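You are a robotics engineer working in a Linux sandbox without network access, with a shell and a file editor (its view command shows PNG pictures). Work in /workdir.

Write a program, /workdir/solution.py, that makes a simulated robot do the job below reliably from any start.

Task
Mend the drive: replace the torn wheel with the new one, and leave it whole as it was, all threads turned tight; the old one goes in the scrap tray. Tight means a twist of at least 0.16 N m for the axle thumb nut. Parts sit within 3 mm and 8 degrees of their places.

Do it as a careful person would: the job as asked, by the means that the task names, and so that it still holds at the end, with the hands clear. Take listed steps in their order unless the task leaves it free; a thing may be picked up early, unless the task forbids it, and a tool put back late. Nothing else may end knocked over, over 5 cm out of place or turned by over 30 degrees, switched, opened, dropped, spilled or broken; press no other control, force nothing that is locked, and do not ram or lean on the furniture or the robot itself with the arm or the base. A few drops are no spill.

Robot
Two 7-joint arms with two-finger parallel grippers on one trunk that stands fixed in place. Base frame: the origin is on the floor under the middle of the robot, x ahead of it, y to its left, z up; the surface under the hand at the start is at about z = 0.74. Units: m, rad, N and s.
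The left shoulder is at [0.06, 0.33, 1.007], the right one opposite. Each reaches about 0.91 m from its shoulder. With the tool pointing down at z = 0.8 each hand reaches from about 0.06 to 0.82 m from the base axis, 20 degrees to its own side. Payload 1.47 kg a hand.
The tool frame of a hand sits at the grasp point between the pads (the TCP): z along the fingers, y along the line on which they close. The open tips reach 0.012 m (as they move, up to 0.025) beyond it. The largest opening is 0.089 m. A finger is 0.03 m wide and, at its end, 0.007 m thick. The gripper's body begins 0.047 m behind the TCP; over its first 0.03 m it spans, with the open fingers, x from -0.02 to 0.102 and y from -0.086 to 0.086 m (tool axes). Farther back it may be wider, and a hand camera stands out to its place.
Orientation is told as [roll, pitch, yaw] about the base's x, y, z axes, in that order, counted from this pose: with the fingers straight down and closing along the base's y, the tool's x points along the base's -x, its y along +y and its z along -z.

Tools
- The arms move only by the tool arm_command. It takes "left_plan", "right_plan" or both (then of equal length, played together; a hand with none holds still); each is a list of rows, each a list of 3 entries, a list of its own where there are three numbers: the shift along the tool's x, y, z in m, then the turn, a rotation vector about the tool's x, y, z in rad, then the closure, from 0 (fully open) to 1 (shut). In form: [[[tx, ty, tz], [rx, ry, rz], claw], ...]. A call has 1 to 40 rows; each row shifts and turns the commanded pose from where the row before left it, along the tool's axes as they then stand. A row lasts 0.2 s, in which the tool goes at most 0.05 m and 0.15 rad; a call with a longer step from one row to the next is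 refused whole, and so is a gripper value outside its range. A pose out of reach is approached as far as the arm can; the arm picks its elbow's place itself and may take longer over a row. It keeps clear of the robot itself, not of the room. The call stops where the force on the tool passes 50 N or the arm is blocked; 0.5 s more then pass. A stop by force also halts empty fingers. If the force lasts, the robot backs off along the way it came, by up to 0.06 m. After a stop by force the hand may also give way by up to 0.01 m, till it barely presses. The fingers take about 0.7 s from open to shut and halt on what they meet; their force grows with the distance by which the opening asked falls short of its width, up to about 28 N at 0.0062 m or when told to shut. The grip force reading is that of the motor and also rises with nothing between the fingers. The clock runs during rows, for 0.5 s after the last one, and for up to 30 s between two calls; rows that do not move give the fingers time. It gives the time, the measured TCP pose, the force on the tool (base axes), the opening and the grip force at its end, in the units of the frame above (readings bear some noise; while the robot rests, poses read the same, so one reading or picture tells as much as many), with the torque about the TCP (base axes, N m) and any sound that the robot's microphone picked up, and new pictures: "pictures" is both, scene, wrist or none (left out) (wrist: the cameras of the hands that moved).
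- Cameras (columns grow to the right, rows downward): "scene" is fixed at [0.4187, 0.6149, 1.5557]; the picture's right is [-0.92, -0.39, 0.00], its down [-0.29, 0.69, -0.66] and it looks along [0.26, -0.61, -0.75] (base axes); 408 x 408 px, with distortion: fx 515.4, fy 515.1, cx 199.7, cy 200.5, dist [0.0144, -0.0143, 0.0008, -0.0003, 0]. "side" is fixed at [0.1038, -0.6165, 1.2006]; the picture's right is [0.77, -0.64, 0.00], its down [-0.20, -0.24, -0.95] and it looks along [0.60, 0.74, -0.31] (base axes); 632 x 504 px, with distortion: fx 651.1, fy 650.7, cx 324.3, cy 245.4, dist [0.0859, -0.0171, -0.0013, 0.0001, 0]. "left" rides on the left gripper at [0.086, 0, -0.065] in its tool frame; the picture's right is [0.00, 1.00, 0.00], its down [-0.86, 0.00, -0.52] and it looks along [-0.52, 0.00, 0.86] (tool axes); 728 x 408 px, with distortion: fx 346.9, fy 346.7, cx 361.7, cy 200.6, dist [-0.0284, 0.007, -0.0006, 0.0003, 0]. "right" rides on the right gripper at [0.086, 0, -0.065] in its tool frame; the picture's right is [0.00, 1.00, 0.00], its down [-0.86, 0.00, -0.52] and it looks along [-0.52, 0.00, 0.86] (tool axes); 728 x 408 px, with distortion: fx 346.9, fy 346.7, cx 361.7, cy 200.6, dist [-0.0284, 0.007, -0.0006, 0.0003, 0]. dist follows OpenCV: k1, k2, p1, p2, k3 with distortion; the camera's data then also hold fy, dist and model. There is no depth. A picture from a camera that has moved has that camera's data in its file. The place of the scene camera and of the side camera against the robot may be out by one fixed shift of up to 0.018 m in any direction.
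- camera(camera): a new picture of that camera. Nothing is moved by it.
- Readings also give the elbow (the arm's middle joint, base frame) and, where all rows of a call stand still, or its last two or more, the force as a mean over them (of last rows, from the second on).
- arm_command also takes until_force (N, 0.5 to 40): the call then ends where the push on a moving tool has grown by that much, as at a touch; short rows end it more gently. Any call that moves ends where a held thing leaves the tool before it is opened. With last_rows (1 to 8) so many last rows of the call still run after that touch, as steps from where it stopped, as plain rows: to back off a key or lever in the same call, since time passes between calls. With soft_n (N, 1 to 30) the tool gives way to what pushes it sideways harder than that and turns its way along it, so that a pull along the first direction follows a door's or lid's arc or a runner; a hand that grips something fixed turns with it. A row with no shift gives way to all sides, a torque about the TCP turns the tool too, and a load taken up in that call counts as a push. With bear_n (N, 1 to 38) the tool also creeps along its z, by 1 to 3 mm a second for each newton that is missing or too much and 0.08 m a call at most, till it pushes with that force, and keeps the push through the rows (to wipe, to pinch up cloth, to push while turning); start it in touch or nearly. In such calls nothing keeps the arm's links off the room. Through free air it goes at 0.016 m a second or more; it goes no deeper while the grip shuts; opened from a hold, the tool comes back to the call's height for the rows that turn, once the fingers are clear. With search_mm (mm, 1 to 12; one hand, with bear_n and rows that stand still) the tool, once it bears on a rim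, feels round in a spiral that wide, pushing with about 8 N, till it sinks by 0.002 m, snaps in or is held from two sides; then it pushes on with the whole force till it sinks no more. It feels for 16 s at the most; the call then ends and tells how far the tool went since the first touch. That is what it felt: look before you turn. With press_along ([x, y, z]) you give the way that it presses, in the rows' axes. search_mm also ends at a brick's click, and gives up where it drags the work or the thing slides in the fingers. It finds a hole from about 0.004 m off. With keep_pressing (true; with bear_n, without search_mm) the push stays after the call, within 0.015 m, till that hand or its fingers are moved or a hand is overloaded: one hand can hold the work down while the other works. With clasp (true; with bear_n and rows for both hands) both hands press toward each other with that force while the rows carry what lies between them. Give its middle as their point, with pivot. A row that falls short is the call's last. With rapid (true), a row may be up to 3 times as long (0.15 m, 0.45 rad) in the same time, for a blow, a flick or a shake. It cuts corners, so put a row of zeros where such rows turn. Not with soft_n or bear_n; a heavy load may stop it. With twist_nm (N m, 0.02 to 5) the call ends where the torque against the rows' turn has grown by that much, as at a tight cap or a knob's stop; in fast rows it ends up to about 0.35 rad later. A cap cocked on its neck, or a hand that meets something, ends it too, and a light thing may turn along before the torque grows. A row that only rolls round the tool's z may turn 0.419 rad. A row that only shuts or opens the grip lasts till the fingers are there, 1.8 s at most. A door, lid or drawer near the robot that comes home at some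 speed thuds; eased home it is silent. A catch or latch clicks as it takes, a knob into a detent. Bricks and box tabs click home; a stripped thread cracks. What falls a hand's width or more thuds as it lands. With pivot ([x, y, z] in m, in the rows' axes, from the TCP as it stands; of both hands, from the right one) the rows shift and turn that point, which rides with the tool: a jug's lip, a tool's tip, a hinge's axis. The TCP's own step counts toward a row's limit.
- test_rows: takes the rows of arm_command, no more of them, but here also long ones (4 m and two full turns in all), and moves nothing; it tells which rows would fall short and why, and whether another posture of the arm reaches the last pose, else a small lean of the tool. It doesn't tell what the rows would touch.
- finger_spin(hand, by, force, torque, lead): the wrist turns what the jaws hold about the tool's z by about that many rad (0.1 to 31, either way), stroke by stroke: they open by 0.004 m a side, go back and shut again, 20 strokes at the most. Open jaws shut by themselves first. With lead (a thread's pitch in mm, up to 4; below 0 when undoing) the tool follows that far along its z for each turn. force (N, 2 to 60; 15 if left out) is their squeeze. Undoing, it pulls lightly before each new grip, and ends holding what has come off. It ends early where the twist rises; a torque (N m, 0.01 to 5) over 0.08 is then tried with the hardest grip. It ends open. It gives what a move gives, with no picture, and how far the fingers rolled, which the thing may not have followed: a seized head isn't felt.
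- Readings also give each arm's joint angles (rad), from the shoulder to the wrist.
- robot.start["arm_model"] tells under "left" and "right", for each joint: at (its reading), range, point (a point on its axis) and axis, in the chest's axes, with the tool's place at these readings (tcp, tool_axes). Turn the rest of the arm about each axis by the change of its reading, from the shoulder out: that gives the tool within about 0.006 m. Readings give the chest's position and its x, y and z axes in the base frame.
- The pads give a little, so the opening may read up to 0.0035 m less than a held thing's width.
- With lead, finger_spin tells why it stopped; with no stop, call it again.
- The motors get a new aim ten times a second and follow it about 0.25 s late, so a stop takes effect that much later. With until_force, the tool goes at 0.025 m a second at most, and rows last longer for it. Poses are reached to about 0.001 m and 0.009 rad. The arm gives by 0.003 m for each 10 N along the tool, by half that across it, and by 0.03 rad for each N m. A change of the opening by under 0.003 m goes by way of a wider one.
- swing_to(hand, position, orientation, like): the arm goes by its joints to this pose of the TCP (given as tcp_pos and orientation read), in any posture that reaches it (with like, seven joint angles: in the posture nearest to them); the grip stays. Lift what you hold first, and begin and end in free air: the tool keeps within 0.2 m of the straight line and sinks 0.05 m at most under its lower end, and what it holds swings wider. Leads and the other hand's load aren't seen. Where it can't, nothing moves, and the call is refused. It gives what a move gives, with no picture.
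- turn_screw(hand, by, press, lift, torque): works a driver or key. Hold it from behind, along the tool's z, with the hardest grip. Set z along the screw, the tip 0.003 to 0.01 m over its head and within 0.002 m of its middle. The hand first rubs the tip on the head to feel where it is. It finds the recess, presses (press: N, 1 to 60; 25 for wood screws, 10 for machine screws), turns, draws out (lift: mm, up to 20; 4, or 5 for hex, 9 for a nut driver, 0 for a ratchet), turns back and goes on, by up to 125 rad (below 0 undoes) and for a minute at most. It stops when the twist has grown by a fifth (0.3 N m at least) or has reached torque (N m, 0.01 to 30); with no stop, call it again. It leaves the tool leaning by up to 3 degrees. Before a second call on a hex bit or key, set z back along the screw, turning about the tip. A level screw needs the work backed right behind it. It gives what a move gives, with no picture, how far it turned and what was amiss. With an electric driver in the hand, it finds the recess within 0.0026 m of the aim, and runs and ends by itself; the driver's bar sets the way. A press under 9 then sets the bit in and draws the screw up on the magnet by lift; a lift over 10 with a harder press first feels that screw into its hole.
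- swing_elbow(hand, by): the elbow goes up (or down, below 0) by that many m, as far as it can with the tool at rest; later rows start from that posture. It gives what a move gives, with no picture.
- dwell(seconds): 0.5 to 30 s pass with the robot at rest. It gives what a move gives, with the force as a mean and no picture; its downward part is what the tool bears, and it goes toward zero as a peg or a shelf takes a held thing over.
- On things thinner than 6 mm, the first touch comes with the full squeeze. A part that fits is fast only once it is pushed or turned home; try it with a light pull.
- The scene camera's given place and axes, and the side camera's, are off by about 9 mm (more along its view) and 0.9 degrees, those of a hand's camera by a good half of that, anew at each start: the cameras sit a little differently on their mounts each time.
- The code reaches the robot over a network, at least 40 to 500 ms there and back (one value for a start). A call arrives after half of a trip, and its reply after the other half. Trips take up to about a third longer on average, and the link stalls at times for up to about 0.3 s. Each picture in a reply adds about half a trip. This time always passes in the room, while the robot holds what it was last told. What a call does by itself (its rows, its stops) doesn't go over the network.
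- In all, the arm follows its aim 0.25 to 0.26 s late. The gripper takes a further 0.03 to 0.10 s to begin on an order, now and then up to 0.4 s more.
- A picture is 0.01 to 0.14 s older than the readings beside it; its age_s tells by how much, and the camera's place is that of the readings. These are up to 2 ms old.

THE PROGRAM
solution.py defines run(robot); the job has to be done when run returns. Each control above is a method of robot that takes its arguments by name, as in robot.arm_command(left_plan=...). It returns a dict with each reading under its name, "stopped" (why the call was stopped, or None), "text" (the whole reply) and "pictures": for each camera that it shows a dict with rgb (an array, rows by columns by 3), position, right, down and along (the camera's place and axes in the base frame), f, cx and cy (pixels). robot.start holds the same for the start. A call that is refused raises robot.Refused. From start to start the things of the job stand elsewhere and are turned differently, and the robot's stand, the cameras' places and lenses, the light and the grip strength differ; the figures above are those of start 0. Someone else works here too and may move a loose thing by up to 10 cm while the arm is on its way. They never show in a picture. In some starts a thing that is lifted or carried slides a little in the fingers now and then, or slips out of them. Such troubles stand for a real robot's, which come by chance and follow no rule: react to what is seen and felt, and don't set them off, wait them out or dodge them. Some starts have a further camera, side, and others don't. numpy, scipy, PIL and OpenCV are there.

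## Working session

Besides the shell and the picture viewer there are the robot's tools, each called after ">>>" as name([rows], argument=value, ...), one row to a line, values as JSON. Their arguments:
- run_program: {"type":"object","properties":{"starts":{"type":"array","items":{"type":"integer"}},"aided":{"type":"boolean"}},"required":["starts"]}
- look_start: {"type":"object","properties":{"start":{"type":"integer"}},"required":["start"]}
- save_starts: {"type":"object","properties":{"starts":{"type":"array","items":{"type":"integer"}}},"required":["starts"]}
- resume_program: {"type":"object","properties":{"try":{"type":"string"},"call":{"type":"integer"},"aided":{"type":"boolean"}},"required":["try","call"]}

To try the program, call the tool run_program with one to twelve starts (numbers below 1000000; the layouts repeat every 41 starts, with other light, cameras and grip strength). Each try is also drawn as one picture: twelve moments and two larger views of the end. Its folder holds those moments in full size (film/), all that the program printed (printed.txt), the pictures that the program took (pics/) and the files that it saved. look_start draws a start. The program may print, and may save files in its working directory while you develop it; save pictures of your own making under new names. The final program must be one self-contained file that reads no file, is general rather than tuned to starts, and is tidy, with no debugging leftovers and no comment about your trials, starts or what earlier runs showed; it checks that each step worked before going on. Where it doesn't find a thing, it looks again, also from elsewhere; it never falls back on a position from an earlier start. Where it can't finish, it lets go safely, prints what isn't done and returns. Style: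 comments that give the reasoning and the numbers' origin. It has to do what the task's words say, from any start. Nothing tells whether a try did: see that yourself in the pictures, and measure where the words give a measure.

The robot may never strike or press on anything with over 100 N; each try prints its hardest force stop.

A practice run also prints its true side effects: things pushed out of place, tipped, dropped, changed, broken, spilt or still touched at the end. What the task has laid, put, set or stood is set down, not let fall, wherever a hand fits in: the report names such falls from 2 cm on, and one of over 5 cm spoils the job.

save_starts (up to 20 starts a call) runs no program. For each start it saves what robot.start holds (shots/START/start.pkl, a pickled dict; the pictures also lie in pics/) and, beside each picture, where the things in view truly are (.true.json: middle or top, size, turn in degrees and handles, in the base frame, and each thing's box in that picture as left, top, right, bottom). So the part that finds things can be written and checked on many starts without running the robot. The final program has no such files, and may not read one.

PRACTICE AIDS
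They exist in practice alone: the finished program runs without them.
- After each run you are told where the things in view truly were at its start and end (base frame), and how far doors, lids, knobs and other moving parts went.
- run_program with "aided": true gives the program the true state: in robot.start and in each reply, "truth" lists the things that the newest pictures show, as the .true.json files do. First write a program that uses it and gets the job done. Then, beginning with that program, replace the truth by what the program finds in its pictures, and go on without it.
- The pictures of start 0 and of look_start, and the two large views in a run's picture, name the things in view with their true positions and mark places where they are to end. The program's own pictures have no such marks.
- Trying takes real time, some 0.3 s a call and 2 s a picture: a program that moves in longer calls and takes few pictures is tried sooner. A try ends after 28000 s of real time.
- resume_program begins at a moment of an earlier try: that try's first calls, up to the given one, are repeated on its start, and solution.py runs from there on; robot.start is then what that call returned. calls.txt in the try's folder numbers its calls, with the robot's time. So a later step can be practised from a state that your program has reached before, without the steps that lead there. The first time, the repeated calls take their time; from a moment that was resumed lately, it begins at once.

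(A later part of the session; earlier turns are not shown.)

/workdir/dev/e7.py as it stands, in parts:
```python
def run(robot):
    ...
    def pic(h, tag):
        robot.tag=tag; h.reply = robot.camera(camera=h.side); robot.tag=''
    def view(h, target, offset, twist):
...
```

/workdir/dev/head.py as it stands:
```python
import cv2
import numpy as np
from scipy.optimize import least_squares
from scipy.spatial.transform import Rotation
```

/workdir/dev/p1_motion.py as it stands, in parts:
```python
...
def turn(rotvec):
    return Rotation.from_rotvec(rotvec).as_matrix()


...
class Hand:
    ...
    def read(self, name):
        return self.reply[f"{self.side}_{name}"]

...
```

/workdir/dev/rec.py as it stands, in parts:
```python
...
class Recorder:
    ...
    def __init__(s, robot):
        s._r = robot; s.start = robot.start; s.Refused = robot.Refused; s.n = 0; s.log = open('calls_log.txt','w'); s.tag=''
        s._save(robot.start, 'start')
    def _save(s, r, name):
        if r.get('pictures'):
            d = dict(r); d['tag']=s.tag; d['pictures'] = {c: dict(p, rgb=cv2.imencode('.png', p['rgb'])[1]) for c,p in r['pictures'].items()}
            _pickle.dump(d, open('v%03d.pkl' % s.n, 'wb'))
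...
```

```bash
cd /workdir; cut -c1-200 runs/009_start11/calls_log.txt | grep -v truth; python3 -c "
import pickle
d=pickle.load(open('runs/009_start11/v003.pkl','rb')); print(list(d), d['text'])
for i in range(30):
    s=pickle.load(open(f'shots/{i}/start.pkl','rb')); print(i, s['left_joint angles'][6], s['right_joint angles'][6], end='; ')
"
sed -i "s/robot.tag=tag; h.reply = robot.camera/robot.tag=tag; robot.camera/" dev/e7.py
python3 - <<'EOF'
s=open('/workdir/dev/rec.py').read()
s=s.replace("d = dict(r); d['tag']=s.tag;","d = dict(s.prev); d.update(r); d['tag']=s.tag;").replace("s._save(robot.start, 'start')","s.prev={}; s._save(robot.start, 'start')").replace("    def _save(s, r, name):\n","    def _save(s, r, name):\n        if 'left_tcp_pos' in r: s.prev = {k:v for k,v in r.items() if k!='pictures'}\n")
open('/workdir/dev/rec.py','w').write(s)
EOF
cat dev/head.py dev/p1_motion.py dev/rec.py dev/e7.py > solution.py
```

```text
1 2.7  arm_command {'left_plan': 10} [0.3595, 0.3603, 1.0388] [-0.002, 0.002, 0.595] F [0.0, 1.0, 0.3] Tz 0.0 w 0.089 j7 -2.449  | 
2 None home camera {'camera': 'left'} None None F None Tz 0 w None j7 0 {'taken': ''} | 
3 12.0  arm_command {'right_plan': 40} [0.3639, -0.3579, 1.0398] [-0.003, 0.002, -0.995] F [-0.1, 0.1, 0.2] Tz 0.01 w 0.0888 j7 -2.149  | 
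4 13.3  arm_command {'right_plan': 3} [0.3595, -0.3605, 1.0378] [-0.002, 0.002, -0.597] F [0.2, 0.1, 0.2] Tz -0.02 w 0.0888 j7 -2.503  | 
5 None home camera {'camera': 'right'} None None F None Tz 0 w None j7 0 {'taken': ''} | 
Traceback (most recent call last):
  File "<string>", line 3, in <module>
    d=pickle.load(open('runs/009_start11/v003.pkl','rb')); print(list(d), d['text'])
                  ~~~~^^^^^^^^^^^^^^^^^^^^^^^^^^^^^^^^^^
FileNotFoundError: [Errno 2] No such file or directory: 'runs/009_start11/v003.pkl'
```

>>> run_program(starts=[11], aided=true)

```text
start 11: the program ran to its end; ended at 62 s after 33 calls; force stops 0; side effects: none; picture: runs/010_start11/film.png
truly, at the start (base frame, m): new wheel middle [0.748, -0.392, 0.757], turned -85.0 degrees; clamp disc middle [0.715, -0.13, 0.832], turned -90.0 degrees; axle thumb nut middle [0.715, -0.13, 0.846], turned -90.0 degrees; torn wheel middle [0.715, -0.13, 0.809], turned -90.0 degrees; scrap top [0.707, 0.13, 0.744], turned -61.0 degrees
truly, at the end (base frame, m): new wheel middle [0.748, -0.392, 0.757], turned -85.0 degrees; clamp disc middle [0.715, -0.13, 0.832], turned -90.0 degrees; axle thumb nut middle [0.715, -0.13, 0.846], turned -90.0 degrees; torn wheel middle [0.715, -0.13, 0.809], turned -90.0 degrees; scrap top [0.707, 0.13, 0.744], turned -61.0 degrees
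right [ 0.0019 -0.0007  0.0007] 0.0 0.6 0.5815926535897931
right [-0.0012 -0.0002  0.0003] 0.0 1.32 1.246592653589793
right [ 0.0013 -0.0014 -0.0001] 0.2 0.8 0.8415926535897933
right [-0.0008  0.0006 -0.0002] 0.0 3.3 3.1395926535897933
right [0.0005 0.0007 0.0001] 0.05 0.7 0.6925926535897933
right [-0.0006 -0.0003  0.0002] 0.0
left [0.0036 0.0005 0.0025] 0.4 0.62 0.7695926535897932
left [-0.0012  0.0012 -0.0034] 0.5 0.73 0.9635926535897932
left [0.0004 0.     0.0001] 0.4 0.72 0.8775926535897933
left [ 0.0006 -0.0005  0.0016] 0.4 0.41 0.5605926535897932
left [-0.0003 -0.0009 -0.0004] 0.4 0.74 0.8705926535897932
left [-0.0002  0.0002  0.0007] 0.0
```

>>> run_program(starts=[0,1,6,9,14,17,20], aided=true)

```text
start 0: the program ran to its end; ended at 56 s after 32 calls; force stops 0; side effects: none; picture: runs/011_start0/film.png
truly, at the start (base frame, m): new wheel middle [0.754, -0.174, 0.757], turned -62.0 degrees; clamp disc middle [0.565, 0.02, 0.832], turned -90.0 degrees; axle thumb nut middle [0.565, 0.02, 0.846], turned -90.0 degrees; torn wheel middle [0.565, 0.02, 0.809], turned -90.0 degrees; scrap top [0.612, 0.193, 0.744], turned -88.0 degrees; scrap tray middle [0.612, 0.193, 0.752], turned -88.0 degrees
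truly, at the end (base frame, m): new wheel middle [0.754, -0.174, 0.757], turned -62.0 degrees; clamp disc middle [0.565, 0.02, 0.832], turned -90.0 degrees; axle thumb nut middle [0.565, 0.02, 0.846], turned -90.0 degrees; torn wheel middle [0.565, 0.02, 0.809], turned -90.0 degrees; scrap top [0.612, 0.193, 0.744], turned -88.0 degrees; scrap tray middle [0.612, 0.193, 0.752], turned -88.0 degrees
left [-0.0015  0.0002 -0.0051] 0.0 0.6 0.5755926535897933
left [0.0007 0.0001 0.0025] 0.0 1.37 1.3105926535897932
left [-0.0006  0.0008  0.001 ] 0.0 2.21 2.130592653589793
left [ 0.0004 -0.0025 -0.0001] 0.0 3.3 3.125592653589793
left [-0.0002  0.0019 -0.0007] 0.0 1.72 1.642592653589793
left [0.0004 0.0005 0.0012] 0.0
right [-0.003   0.0003 -0.0027] 0.0 0.6 0.4725926535897931
right [ 0.0013 -0.0018  0.0001] 0.0 1.33 1.1835926535897932
right [ 0.0003 -0.0003  0.0012] 0.0 2.12 1.8935926535897931
right [ 0.0005  0.0005 -0.0003] 0.0 3.3 2.984592653589793
right [-0.0007  0.0014  0.0004] 0.0 1.72 1.5485926535897931
right [-0.0021 -0.0029 -0.0015] 0.05

start 1: the program ran to its end; ended at 52 s after 32 calls; force stops 0; side effects: none; picture: runs/011_start1/film.png
truly, at the start (base frame, m): new wheel middle [0.667, -0.329, 0.757], turned -134.0 degrees; clamp disc middle [0.565, -0.13, 0.832], turned -90.0 degrees; axle thumb nut middle [0.565, -0.13, 0.846], turned -90.0 degrees; torn wheel middle [0.565, -0.13, 0.809], turned -90.0 degrees; scrap top [0.606, 0.138, 0.744], turned -105.0 degrees; scrap tray middle [0.606, 0.138, 0.752], turned -105.0 degrees
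truly, at the end (base frame, m): new wheel middle [0.667, -0.329, 0.757], turned -134.0 degrees; clamp disc middle [0.565, -0.13, 0.832], turned -90.0 degrees; axle thumb nut middle [0.565, -0.13, 0.846], turned -90.0 degrees; torn wheel middle [0.565, -0.13, 0.809], turned -90.0 degrees; scrap top [0.606, 0.138, 0.744], turned -105.0 degrees; scrap tray middle [0.606, 0.138, 0.752], turned -105.0 degrees
right [ 0.      0.0002 -0.0012] 0.0 0.6 0.9455926535897929
right [-0.0007  0.0001 -0.0006] 0.0 1.33 1.474592653589793
right [-0.001   0.0008  0.0032] 0.0 2.11 2.359592653589793
right [ 0.0005  0.0006 -0.0015] 0.0 3.3 3.600592653589793
right [-0.0023 -0.0002  0.0004] 0.0 1.72 2.090592653589793
right [ 0.0006 -0.0007 -0.0001] 0.0
left [-0.0018 -0.001   0.0024] 0.0 0.6 0.6035926535897933
left [-0.      0.003  -0.0027] 0.05 0.71 0.7225926535897931
left [ 0.0011 -0.0024  0.0001] 0.0 2.21 2.106592653589793
left [-0.0012  0.0004  0.0007] 0.0 3.3 3.153592653589793
left [ 0.002   0.0005 -0.0019] 0.05 0.7 0.699592653589793
left [0.0009 0.0006 0.0017] 0.0

start 6: the program ran to its end; ended at 49 s after 32 calls; force stops 0; side effects: none; picture: runs/011_start6/film.png
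truly, at the start (base frame, m): new wheel middle [0.505, -0.394, 0.757], turned 2.0 degrees; clamp disc middle [0.565, -0.13, 0.832], turned -90.0 degrees; axle thumb nut middle [0.565, -0.13, 0.846], turned -90.0 degrees; torn wheel middle [0.565, -0.13, 0.809], turned -90.0 degrees; scrap top [0.518, 0.101, 0.744], turned -106.0 degrees; scrap tray middle [0.518, 0.101, 0.752], turned -106.0 degrees
truly, at the end (base frame, m): new wheel middle [0.505, -0.394, 0.757], turned 2.0 degrees; clamp disc middle [0.565, -0.13, 0.832], turned -90.0 degrees; axle thumb nut middle [0.565, -0.13, 0.846], turned -90.0 degrees; torn wheel middle [0.565, -0.13, 0.809], turned -90.0 degrees; scrap top [0.518, 0.101, 0.744], turned -106.0 degrees; scrap tray middle [0.518, 0.101, 0.752], turned -106.0 degrees
right [ 0.003  -0.0013  0.002 ] 0.0 0.6 0.9685926535897931
right [-0.0009  0.0007 -0.0021] 0.0 1.33 1.486592653589793
right [0.0005 0.     0.    ] 0.0 2.11 2.378592653589793
right [ 0.0008 -0.0004  0.    ] 0.0 3.3 3.581592653589793
right [-0.0005 -0.0013 -0.0013] 0.0 1.72 2.0595926535897933
right [-0.0008  0.0015 -0.0008] 0.0
left [ 0.0009 -0.0006  0.0004] 0.0 0.6 0.642592653589793
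left [-0.0006  0.0007 -0.0028] 0.05 0.71 0.7535926535897932
left [-0.0005  0.0004  0.0011] 0.0 2.21 2.1605926535897932
left [-0.0015  0.0004 -0.0006] 0.0 3.3 3.206592653589793
left [ 0.0024  0.0004 -0.0001] 0.05 0.7 0.7465926535897931
left [-0.002   0.0002 -0.001 ] 0.0

start 9: the program ran to its end; ended at 62 s after 32 calls; force stops 0; side effects: none; picture: runs/011_start9/film.png
truly, at the start (base frame, m): new wheel middle [0.737, 0.014, 0.757], turned 175.0 degrees; clamp disc middle [0.615, 0.02, 0.832], turned -90.0 degrees; axle thumb nut middle [0.615, 0.02, 0.846], turned -90.0 degrees; torn wheel middle [0.615, 0.02, 0.809], turned -90.0 degrees; scrap top [0.671, 0.281, 0.744], turned -57.0 degrees; scrap tray middle [0.671, 0.281, 0.752], turned -57.0 degrees
truly, at the end (base frame, m): new wheel middle [0.737, 0.014, 0.757], turned 175.0 degrees; clamp disc middle [0.615, 0.02, 0.832], turned -90.0 degrees; axle thumb nut middle [0.615, 0.02, 0.846], turned -90.0 degrees; torn wheel middle [0.615, 0.02, 0.809], turned -90.0 degrees; scrap top [0.671, 0.281, 0.744], turned -57.0 degrees; scrap tray middle [0.671, 0.281, 0.752], turned -57.0 degrees
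left [-0.0004 -0.0014  0.0009] 0.0 0.6 0.3335926535897933
left [-0.0011 -0.0005 -0.0015] 0.0 1.36 1.129592653589793
left [ 0.0005  0.0012 -0.0012] 0.0 2.21 1.7805926535897931
left [-0.0004 -0.0014  0.0021] 0.0 3.3 2.860592653589793
left [-0.0006  0.0007 -0.0003] 0.0 1.72 1.420592653589793
left [ 0.0031 -0.0011  0.0031] 0.0
right [ 0.0029  0.0005 -0.0012] 0.0 0.6 0.537592653589793
right [-0.0016 -0.0026 -0.0013] 0.0 1.32 1.2215926535897932
right [0.0008 0.001  0.0019] 0.0 2.12 1.9775926535897932
right [-0.0013 -0.001  -0.0001] 0.0 3.3 3.061592653589793
right [-0.0004  0.0014 -0.0018] 0.0 1.72 1.607592653589793
right [0.0007 0.0001 0.0023] 0.2

start 14: the program ran to its end; ended at 54 s after 32 calls; force stops 0; side effects: none; picture: runs/011_start14/film.png
truly, at the start (base frame, m): new wheel middle [0.693, -0.084, 0.757], turned -87.0 degrees; clamp disc middle [0.665, 0.07, 0.832], turned -90.0 degrees; axle thumb nut middle [0.665, 0.07, 0.846], turned -90.0 degrees; torn wheel middle [0.665, 0.07, 0.809], turned -90.0 degrees; scrap top [0.601, 0.245, 0.744], turned -55.0 degrees; scrap tray middle [0.601, 0.245, 0.752], turned -55.0 degrees
truly, at the end (base frame, m): new wheel middle [0.693, -0.084, 0.757], turned -87.0 degrees; clamp disc middle [0.665, 0.07, 0.832], turned -90.0 degrees; axle thumb nut middle [0.665, 0.07, 0.846], turned -90.0 degrees; torn wheel middle [0.665, 0.07, 0.809], turned -90.0 degrees; scrap top [0.601, 0.245, 0.744], turned -55.0 degrees; scrap tray middle [0.601, 0.245, 0.752], turned -55.0 degrees
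left [0.0016 0.0007 0.001 ] 0.0 0.6 0.9095926535897929
left [-0.0044  0.0496 -0.0036] 0.25 1.4 1.3225926535897932
left [-0.0005 -0.0005  0.0009] 0.0 2.21 2.8095926535897933
left [0.     0.0001 0.0002] 0.0 3.3 3.7645926535897933
left [ 0.0001  0.0007 -0.0039] 0.0 1.72 2.1445926535897932
left [ 0.0004  0.0001 -0.0003] 0.0
right [-0.0012  0.0009  0.0001] 0.15 0.61 0.5565926535897932
right [ 0.0017 -0.0008 -0.0013] 0.0 1.32 1.172592653589793
right [0.0001 0.0003 0.    ] 0.4 0.81 0.860592653589793
right [-0.0004  0.0008  0.0003] 0.15 0.96 0.9235926535897931
right [ 0.0002  0.0007 -0.0017] 0.15 0.71 0.6755926535897929
right [-0.0004  0.0001  0.0014] 0.0

start 17: the program ran to its end; ended at 50 s after 32 calls; force stops 0; side effects: none; picture: runs/011_start17/film.png
truly, at the start (base frame, m): new wheel middle [0.575, -0.167, 0.757], turned -64.0 degrees; clamp disc middle [0.565, 0.02, 0.832], turned -90.0 degrees; axle thumb nut middle [0.565, 0.02, 0.846], turned -90.0 degrees; torn wheel middle [0.565, 0.02, 0.809], turned -90.0 degrees; scrap top [0.544, 0.223, 0.744], turned -107.0 degrees; scrap tray middle [0.544, 0.223, 0.752], turned -107.0 degrees
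truly, at the end (base frame, m): new wheel middle [0.575, -0.167, 0.757], turned -64.0 degrees; clamp disc middle [0.565, 0.02, 0.832], turned -90.0 degrees; axle thumb nut middle [0.565, 0.02, 0.846], turned -90.0 degrees; torn wheel middle [0.565, 0.02, 0.809], turned -90.0 degrees; scrap top [0.544, 0.223, 0.744], turned -107.0 degrees; scrap tray middle [0.544, 0.223, 0.752], turned -107.0 degrees
left [ 0.0026  0.0014 -0.0022] 0.0 0.6 0.3905926535897932
left [-0.0004  0.0002  0.0031] 0.0 1.37 1.1365926535897932
left [ 0.0001 -0.0006  0.0002] 0.0 2.21 1.912592653589793
left [0.0004 0.0013 0.0009] 0.0 3.3 2.888592653589793
left [-0.0016 -0.0002  0.    ] 0.0 1.72 1.4675926535897932
left [ 0.0003 -0.0013  0.002 ] 0.0
right [ 0.0004  0.0019 -0.004 ] 0.0 0.6 0.4795926535897932
right [-0.0011 -0.0016 -0.0005] 0.0 1.33 1.204592653589793
right [-0.0003  0.0017  0.0006] 0.0 2.12 1.900592653589793
right [ 0.0008 -0.0013  0.0001] 0.0 3.3 2.9825926535897933
right [ 0.0003  0.0012 -0.0007] 0.0 1.72 1.5565926535897932
right [-0.0008 -0.0029  0.0003] 0.0

start 20: the program ran to its end; ended at 50 s after 32 calls; force stops 0; side effects: none; picture: runs/011_start20/film.png
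truly, at the start (base frame, m): new wheel middle [0.627, -0.196, 0.757], turned -69.0 degrees; clamp disc middle [0.565, -0.03, 0.832], turned -90.0 degrees; axle thumb nut middle [0.565, -0.03, 0.846], turned -90.0 degrees; torn wheel middle [0.565, -0.03, 0.809], turned -90.0 degrees; scrap top [0.524, 0.256, 0.744], turned -129.0 degrees; scrap tray middle [0.524, 0.256, 0.752], turned -129.0 degrees
truly, at the end (base frame, m): new wheel middle [0.627, -0.196, 0.757], turned -69.0 degrees; clamp disc middle [0.565, -0.03, 0.832], turned -90.0 degrees; axle thumb nut middle [0.565, -0.03, 0.846], turned -90.0 degrees; torn wheel middle [0.565, -0.03, 0.809], turned -90.0 degrees; scrap top [0.524, 0.256, 0.744], turned -129.0 degrees; scrap tray middle [0.524, 0.256, 0.752], turned -129.0 degrees
right [-0.0002  0.      0.0012] 0.0 0.6 0.30359265358979304
right [-0.0002  0.0001 -0.001 ] 0.0 1.33 1.005592653589793
right [ 0.      0.0007 -0.0001] 0.0 2.11 1.696592653589793
right [ 0.0007 -0.0004  0.0006] 0.0 3.3 2.776592653589793
right [0.0002 0.0014 0.0002] 0.0 1.72 1.373592653589793
right [-0.0013 -0.0013  0.0008] 0.0
left [ 0.0004 -0.001   0.0002] 0.0 0.6 0.41859265358979325
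left [-0.0002 -0.0007  0.0009] 0.0 1.37 1.1795926535897931
left [-0.0006  0.0006 -0.0006] 0.0 2.21 1.9215926535897931
left [ 0.0004 -0.0002 -0.0002] 0.0 3.3 2.925592653589793
left [-0.0004  0.0007 -0.0003] 0.0 1.72 1.4935926535897932
left [-0.0005 -0.0003  0.0014] 0.0
```

```bash
cd /workdir; cat > dev/util.py <<'EOF'
import pickle, glob, cv2, numpy as np
def load(path):
    d = pickle.load(open(path,'rb'))
    for c,p in d['pictures'].items():
        if p['rgb'].ndim < 3: p['rgb'] = cv2.imdecode(p['rgb'], cv2.IMREAD_UNCHANGED)
    d['T'] = {t['name']: t for t in d.get('truth',[])}
    d['path'] = path
    return d
def views(run, tag=None):
    L = [load(f) for f in sorted(glob.glob(f'/workdir/runs/{run}/v*.pkl'))]
    return [d for d in L if tag is None or d['tag']==tag]
def mosaic(ims, cols, out='/workdir/tmp/m.png', scale=1.0):
    h=max(i.shape[0] for i in ims); w=max(i.shape[1] for i in ims)
    ims=[np.pad(i if i.ndim==3 else np.dstack([i]*3),((0,h-i.shape[0]),(0,w-i.shape[1]),(0,0))) for i in ims]
    while len(ims)%cols: ims.append(np.zeros_like(ims[0]))
    M=np.vstack([np.hstack(ims[r:r+cols]) for r in range(0,len(ims),cols)])
    if scale!=1: M=cv2.resize(M,None,fx=scale,fy=scale,interpolation=cv2.INTER_AREA if scale<1 else cv2.INTER_CUBIC)
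    cv2.imwrite(out, M[:,:,::-1])
EOF
python3 -c "
import sys; sys.path.insert(0,'dev')
from util import *
ims=[]
for r in ['010_start11','011_start9','011_start6']:
    V=views(r)[1:]
    ims+=[list(V[i]['pictures'].values())[0]['rgb'] for i in [0,1,3,4,7,8,12,13]]
mosaic(ims,4,scale=0.55)
"
```

```text
(no output)
```

View /workdir/tmp/m.png

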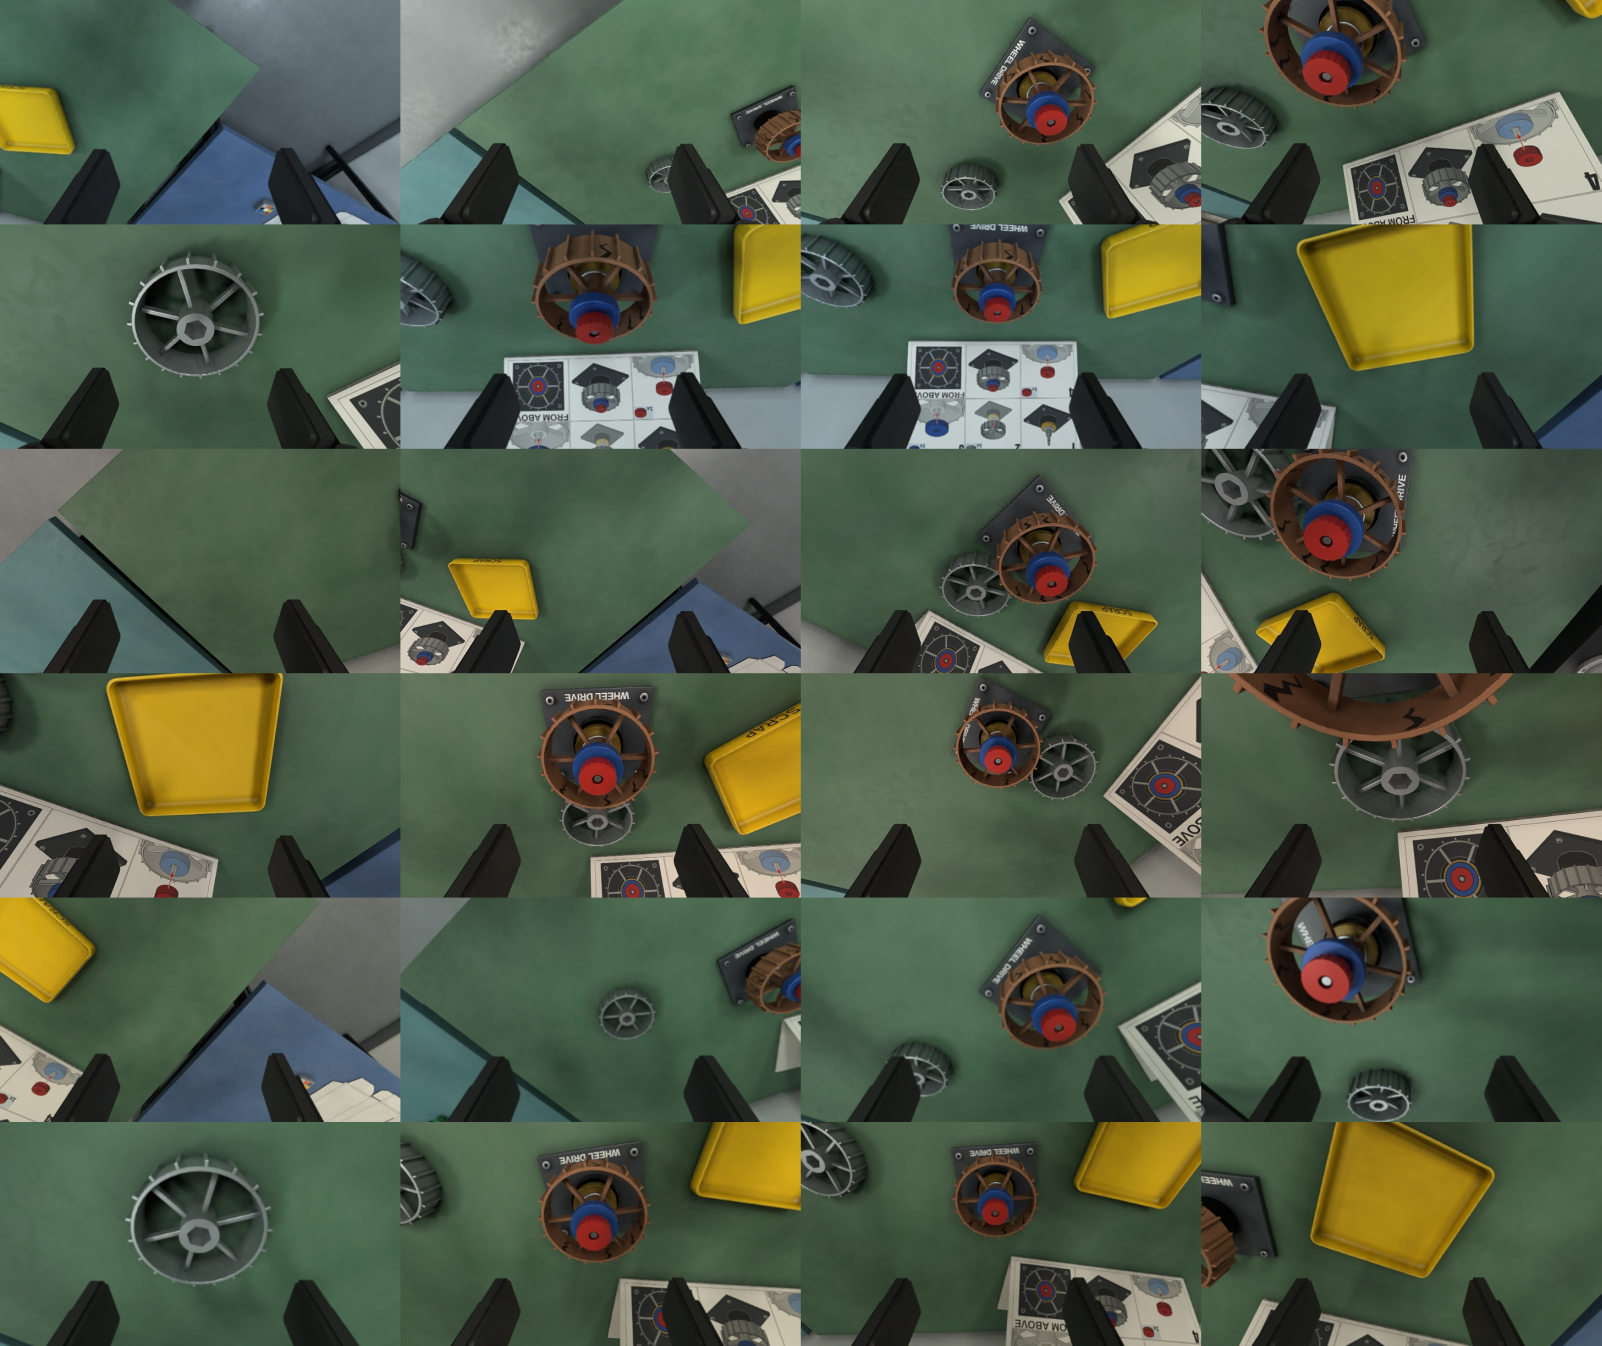

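```bash
cd /workdir; grep -v truth runs/011_start14/calls_log.txt | sed -n 5,9p | cut -c1-330; python3 -c "
import sys; sys.path.insert(0,'dev')
from util import *
V=views('011_start14')
for d in V[3:6]: print(d['left_joint angles'], d['left_elbow'], d['left_tcp_pos'])
print(V[4]['text'])
"
cat > dev/p2_view.py <<'EOF'


class View:
    """One picture with its camera; a hand's camera is corrected by that hand's mount."""

    def __init__(self, picture, hand=None):
        self.rgb = picture["rgb"].astype(np.float32)
        self.height, self.width = self.rgb.shape[:2]
        self.given_place = np.array(picture["position"], float)
        axes = np.array([picture["right"], picture["down"], picture["along"]], float).T
        self.given_axes = Rotation.from_matrix(axes).as_matrix()
        self.focal = np.array([picture["f"], picture.get("fy", picture["f"])])
        self.centre = np.array([picture["cx"], picture["cy"]])
        self.dist = np.array(picture.get("dist", np.zeros(5)), float)
        self.hand = hand
        self.set_mount(hand.mount if hand else np.zeros(6))

    def set_mount(self, mount):
        self.eye = self.given_place + self.given_axes @ mount[:3]
        self.axes = self.given_axes @ turn(mount[3:])

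    def project(self, points):
        q = (points - self.eye) @ self.axes
        depth = np.maximum(q[..., 2], 1e-3)
        # Far outside the picture the lens formula folds back, so such points are held there.
        x, y = np.clip(q[..., 0] / depth, -1.6, 1.6), np.clip(q[..., 1] / depth, -1.6, 1.6)
        k1, k2, p1, p2, k3 = self.dist
        r2 = x * x + y * y
        radial = 1 + r2 * (k1 + r2 * (k2 + r2 * k3))
        u = x * radial + 2 * p1 * x * y + p2 * (r2 + 2 * x * x)
        v = y * radial + p1 * (r2 + 2 * y * y) + 2 * p2 * x * y
        return np.stack([u, v], -1) * self.focal + self.centre

    def at_height(self, pixels, z):
        """Where the rays through these pixels meet the level plane z."""
        matrix = np.array([[self.focal[0], 0, self.centre[0]], [0, self.focal[1], self.centre[1]],
                           [0, 0, 1]])
        flat = cv2.undistortPoints(np.reshape(pixels, (-1, 1, 2)).astype(float), matrix, self.dist)
        rays = np.c_[flat[:, 0], np.ones(len(flat))] @ self.axes.T
        return self.eye + rays * ((z - self.eye[2]) / np.minimum(rays[:, 2], -1e-3))[:, None]


def sample(image, pixels):
    """The image's values at an array of (column, row) places; 0 outside the picture."""
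    flat = pixels.reshape(-1, 2).astype(np.float32)
    padded = np.resize(flat, (-(-len(flat) // 1024), 1024, 2))   # remap takes short rows only
    values = cv2.remap(image, padded, None, cv2.INTER_LINEAR)
    return values.reshape(-1, *image.shape[2:])[:len(flat)].reshape(*pixels.shape[:-1], *image.shape[2:])
EOF
cat > dev/t1.py <<'EOF'
import sys; sys.path.insert(0,'/workdir/dev')
from util import *
exec(''.join(open(f'/workdir/dev/{n}.py').read() for n in ['head','p1_motion','p2_view']))
S={k:[] for k in ['table','nut','disc','brown','tray','grey']}
def ring(c,r,z,n=24):
    a=np.arange(n)*2*np.pi/n; return np.c_[c[0]+r*np.cos(a),c[1]+r*np.sin(a),np.full(n,z)]
for r in ['010_start11']+['011_start%d'%i for i in [0,1,6,9,14,17,20]]:
    for d in views(r)[1:]:
        v=View(list(d['pictures'].values())[0]); T=d['T']
        hsv=lambda c: cv2.cvtColor(np.float32(c).reshape(-1,1,3)/255,cv2.COLOR_RGB2HSV)[:,0]
        H=hsv(v.rgb); m=(H[:,0]>90)&(H[:,0]<175)&(H[:,1]>0.15)
        tab=np.median(v.rgb.reshape(-1,3)[m],0); S['table'].append(tab)
        def add(k,P):
            c=sample(v.rgb,v.project(P)); S[k].append(np.median(c,0))
        if d['tag']=='cal':
            c=T['axle thumb nut']['centre']; add('nut',ring(c,0.009,0.852))
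            e=v.eye[:2]-c[:2]; e/=np.linalg.norm(e)
            add('disc',ring(c[:2]+e*0.02,0.001,0.834)); add('brown',ring(c[:2]-e*0.05,0.003,0.812))
        if d['tag']=='tray': add('tray',ring(T['scrap']['top'],0.04,0.744))
        if d['tag']=='wheel': add('grey',ring(T['new wheel']['centre'],0.012,0.774))
for k,L in S.items():
    L=np.array(L); H=hsv(L); H[:,0]=(H[:,0]+60)%360-60
    print(k,len(L),'H',np.percentile(H[:,0],[0,10,50,90,100]).round(0),'S',np.percentile(H[:,1],[0,10,50,90,100]).round(2),'V',np.percentile(H[:,2],[0,10,50,90,100]).round(2))
L=[]
for i in range(30):
    d=load(f'/workdir/shots/{i}/start.pkl')
    for c,p in d['pictures'].items():
        H=hsv(p['rgb']); m=(H[:,0]>80)&(H[:,0]<178)&(H[:,1]>0.15); L.append(np.median(H[m],0))
print(np.percentile(L,[0,5,50,95,100],axis=0).round(2))
EOF
python3 dev/t1.py
```

```text
5 9.3  arm_command {'left_plan': 13} [0.6666, 0.0707, 0.932] [0.0, 0.003, 0.197] F [1.0, -0.7, 0.0] Tz 0.0 w 0.0891 j7 -2.232  | 
6 None cal camera {'camera': 'left'} None None F None Tz 0 w None j7 0 {'taken': ''} | 
7 11.4  arm_command {'left_plan': 9} [0.6698, 0.0432, 0.9319] [0.031, -0.073, 0.44] F [-0.7, -0.7, -0.5] Tz -0.02 w 0.0891 j7 -1.819  | 
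8 None cal camera {'camera': 'left'} None None F None Tz 0 w None j7 0 {'taken': ''} | 
9 15.0  arm_command {'left_plan': 11} [0.6091, 0.0877, 0.9169] [-0.004, -0.005, 1.794] F [-0.2, -0.1, -0.5] Tz -0.02 w 0.0891 j7 -0.332  | 
[3.054, -0.922, -2.194, 1.068, -0.705, 1.459, -2.232] [0.3108, 0.3057, 1.1601] [0.6666, 0.0707, 0.932]
[3.058, -1.243, -1.595, 0.958, -1.367, 1.752, -1.819] [0.3429, 0.3037, 1.0994] [0.6698, 0.0432, 0.9319]
[2.69, -1.199, -1.546, 1.454, -1.21, 1.639, -0.332] [0.3262, 0.4008, 1.1108] [0.6091, 0.0877, 0.9169]
taken
table 112 H [106. 112. 129. 146. 150.] S [0.19 0.22 0.26 0.29 0.32] V [0.3  0.33 0.38 0.45 0.5 ]
nut 80 H [-1.  1.  3.  4. 10.] S [0.52 0.61 0.74 0.79 0.81] V [0.27 0.46 0.58 0.75 0.86]
disc 80 H [-53. 218. 220. 226. 237.] S [0.12 0.59 0.72 0.76 0.79] V [0.1  0.19 0.36 0.49 0.62]
brown 80 H [-1.  2. 17. 24. 40.] S [0.36 0.49 0.57 0.78 0.8 ] V [0.09 0.15 0.31 0.58 0.82]
tray 8 H [46. 46. 48. 50. 52.] S [0.78 0.8  0.83 0.86 0.87] V [0.65 0.67 0.77 0.91 1.  ]
grey 8 H [ 45.  53. 170. 194. 201.] S [0.04 0.04 0.08 0.13 0.14] V [0.2  0.21 0.44 0.52 0.53]
[[ 96.52   0.21   0.28]
 [111.3    0.23   0.31]
 [129.23   0.26   0.37]
 [147.52   0.3    0.48]
 [156.43   0.33   0.55]]
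```

```bash
cd /workdir; python3 -c "
import sys; sys.path.insert(0,'dev')
from util import *
np.set_printoptions(precision=2,suppress=True,linewidth=200)
for i in range(30):
    s=load(f'shots/{i}/start.pkl'); print(i, np.array(s['left_joint angles']), np.array(s['right_joint angles']))
for r in ['011_start14','011_start9','011_start1']:
  print(r)
  for d in views(r)[1:]:
    h=list(d['pictures'])[0]
    if h=='left' or r[-2:]=='t1': print('  ',h,d['tag'],np.array(d[h+'_joint angles']), np.array(d[h+'_tcp_pos']))
"
```

```text
0 [ 0.63 -0.23 -0.17  2.07 -0.04  1.3  -2.67] [ 0.98 -0.34 -0.3   2.02 -0.1   1.44 -2.44]
1 [ 0.67 -0.28 -0.03  2.03 -0.01  1.39 -2.5 ] [ 1.31 -0.72 -0.73  2.14 -0.46  1.58 -2.43]
2 [ 1.16 -0.67 -0.66  2.18 -0.39  1.52 -2.51] [ 0.95 -0.3  -0.28  1.84 -0.08  1.59 -2.46]
3 [ 1.22 -0.65 -0.48  2.02 -0.29  1.71 -2.36] [ 0.96 -0.32 -0.29  1.87 -0.09  1.58 -2.46]
4 [ 0.81 -0.22 -0.13  1.82 -0.03  1.54 -2.46] [ 1.32 -0.69 -0.76  2.19 -0.46  1.51 -2.42]
5 [ 0.87 -0.28 -0.2   1.98 -0.06  1.44 -2.46] [-1.41 -0.57  1.15  1.97  0.52  1.45  2.74]
6 [ 0.5  -0.05  0.06  1.85  0.    1.33 -2.59] [ 1.29 -0.86 -0.63  2.04 -0.48  1.83 -2.43]
7 [ 1.07 -0.51 -0.41  2.11 -0.2   1.51 -2.42] [ 1.11 -0.55 -0.43  2.07 -0.22  1.57 -2.4 ]
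8 [ 0.92 -0.35 -0.26  1.94 -0.09  1.54 -2.47] [ 1.11 -0.51 -0.43  2.05 -0.2   1.56 -2.41]
9 [ 1.25 -0.62 -0.81  2.11 -0.44  1.5  -2.56] [ 0.79 -0.28 -0.13  2.01 -0.04  1.41 -2.47]
10 [ 0.89 -0.31 -0.23  1.92 -0.07  1.52 -2.46] [ 1.37 -0.6  -0.79  2.12 -0.41  1.48 -2.42]
11 [ 0.66 -0.24 -0.    2.02  0.    1.36 -2.48] [-1.13 -0.68  0.82  2.14  0.48  1.51  2.68]
12 [ 0.88 -0.28 -0.21  2.06 -0.06  1.36 -2.45] [-1.16 -0.36  0.94  2.05  0.3   1.32  2.81]
13 [ 0.66 -0.37 -0.27  2.11 -0.1   1.4  -2.72] [ 1.45 -0.48 -0.86  2.08 -0.37  1.41 -2.42]
14 [ 1.49 -0.58 -0.85  2.05 -0.43  1.5  -2.39] [ 0.95 -0.36 -0.29  2.07 -0.1   1.42 -2.45]
15 [ 1.11 -0.63 -0.43  2.07 -0.25  1.66 -2.41] [ 1.46 -0.3  -0.87  2.   -0.23  1.34 -2.48]
16 [ 1.19 -0.66 -0.64  2.06 -0.38  1.63 -2.51] [ 0.78 -0.27 -0.13  1.92 -0.03  1.49 -2.48]
17 [ 1.13 -0.38 -0.64  2.12 -0.23  1.33 -2.55] [ 0.95 -0.35 -0.28  1.95 -0.09  1.52 -2.46]
18 [ 1.19 -0.65 -0.47  2.07 -0.28  1.67 -2.37] [ 0.54 -0.1  -0.02  1.9  -0.    1.34 -2.62]
19 [ 1.34 -0.65 -0.78  2.17 -0.44  1.47 -2.42] [ 0.84 -0.15 -0.33  2.01 -0.05  1.28 -2.61]
20 [ 1.09 -0.43 -0.41  2.01 -0.17  1.54 -2.42] [ 1.48 -0.34 -0.89  2.05 -0.27  1.32 -2.46]
21 [ 0.74 -0.25 -0.07  2.   -0.02  1.4  -2.47] [ 1.35 -0.62 -0.76  2.1  -0.41  1.53 -2.43]
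22 [ 1.37 -0.6  -0.77  2.06 -0.41  1.54 -2.43] [ 0.98 -0.35 -0.31  1.93 -0.1   1.55 -2.45]
23 [ 0.93 -0.36 -0.27  2.01 -0.1   1.49 -2.46] [ 1.28 -0.79 -0.68  2.11 -0.47  1.69 -2.44]
24 [ 1.1  -0.36 -0.4   1.89 -0.14  1.59 -2.42] [ 1.46 -0.39 -0.87  2.03 -0.3   1.39 -2.45]
25 [ 1.18 -0.25 -0.65  2.03 -0.15  1.31 -2.56] [ 1.45 -0.43 -0.85  2.01 -0.32  1.43 -2.45]
26 [ 0.68 -0.3  -0.05  2.03 -0.02  1.41 -2.51] [ 1.09 -0.63 -0.43  2.13 -0.25  1.59 -2.41]
27 [ 0.89 -0.3  -0.22  1.85 -0.07  1.58 -2.47] [ 1.32 -0.71 -0.73  2.13 -0.45  1.58 -2.43]
28 [ 0.98 -0.47 -0.34  2.09 -0.15  1.5  -2.45] [ 0.94 -0.34 -0.28  2.08 -0.09  1.4  -2.45]
29 [ 0.67 -0.33 -0.26  2.05 -0.08  1.42 -2.71] [ 1.44 -0.43 -0.87  2.11 -0.34  1.34 -2.44]
011_start14
   left home [ 1.   -0.94 -0.71  2.34 -0.56  1.59 -2.04] [0.36 0.36 1.04]
   left cal [ 3.05 -0.92 -2.19  1.07 -0.7   1.46 -2.23] [0.67 0.07 0.93]
   left cal [ 3.06 -1.24 -1.59  0.96 -1.37  1.75 -1.82] [0.67 0.04 0.93]
   left cal [ 2.69 -1.2  -1.55  1.45 -1.21  1.64 -0.33] [0.61 0.09 0.92]
   left cal [ 2.91 -1.21 -1.72  1.12 -1.18  1.6   0.62] [0.67 0.07 0.9 ]
   left cal [ 3.06 -1.14 -1.61  0.84 -1.21  1.82 -1.  ] [0.66 0.06 0.99]
   left tray [ 2.25 -1.29 -1.42  1.72 -1.28  1.67 -1.83] [0.6  0.25 0.9 ]
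011_start9
   left home [ 0.87 -0.85 -0.66  2.35 -0.48  1.53 -2.12] [0.36 0.36 1.04]
   left cal [ 1.01  0.76 -0.79  1.25  0.53  1.34 -2.81] [0.61 0.02 0.93]
   left cal [ 0.92  0.97 -0.83  0.84  0.65  1.52 -2.01] [ 0.63 -0.04  0.94]
   left cal [ 1.37  0.73 -1.15  1.62  0.69  1.26 -1.36] [0.56 0.04 0.91]
   left cal [ 1.2   0.99 -1.18  1.3   0.9   1.41 -0.28] [0.61 0.02 0.9 ]
   left cal [ 1.05  0.79 -0.97  1.09  0.63  1.53 -1.72] [0.61 0.01 1.  ]
   left tray [ 0.71  0.75 -0.92  1.43  0.6   1.26 -2.88] [0.67 0.28 0.91]
011_start1
   left home [ 0.34 -0.65 -0.33  2.38 -0.2   1.39 -2.43] [0.36 0.36 1.04]
   right home [ 0.96 -0.9  -0.7   2.34 -0.53  1.57 -2.06] [ 0.36 -0.36  1.04]
   right cal [ 2.59 -0.53 -2.02  1.77 -0.52  1.18 -2.2 ] [ 0.56 -0.13  0.93]
   right cal [ 2.37 -0.17 -1.91  2.03 -0.19  1.06 -1.67] [ 0.5  -0.14  0.95]
   right cal [ 2.74 -0.51 -2.31  1.69 -0.4   1.14 -0.78] [ 0.6  -0.17  0.92]
   right cal [ 2.73 -0.47 -2.23  1.84 -0.43  1.04  0.46] [ 0.57 -0.13  0.89]
   right cal [ 2.51 -0.56 -1.82  1.65 -0.56  1.36 -1.05] [ 0.56 -0.12  1.  ]
   right wheel [ 2.36 -0.97 -1.98  1.52 -0.92  1.26 -2.04] [ 0.67 -0.33  0.85]
   left cal [ 0.75  0.86 -0.01  0.87  0.01  1.42 -2.54] [ 0.56 -0.13  0.93]
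   left cal [ 0.84  0.83 -0.01  0.91 -0.02  1.37 -2.42] [ 0.52 -0.18  0.94]
   left cal [ 0.96  0.6  -0.29  1.38  0.18  1.18 -1.03] [ 0.52 -0.1   0.92]
   left cal [ 0.96  0.9  -0.45  0.97  0.35  1.34  0.01] [ 0.56 -0.13  0.9 ]
   left cal [ 0.78  0.75 -0.02  0.9  -0.01  1.46 -2.44] [ 0.55 -0.13  0.99]
   left tray [ 0.52  0.42 -0.22  1.67  0.1   1.05 -2.61] [0.61 0.14 0.91]
```

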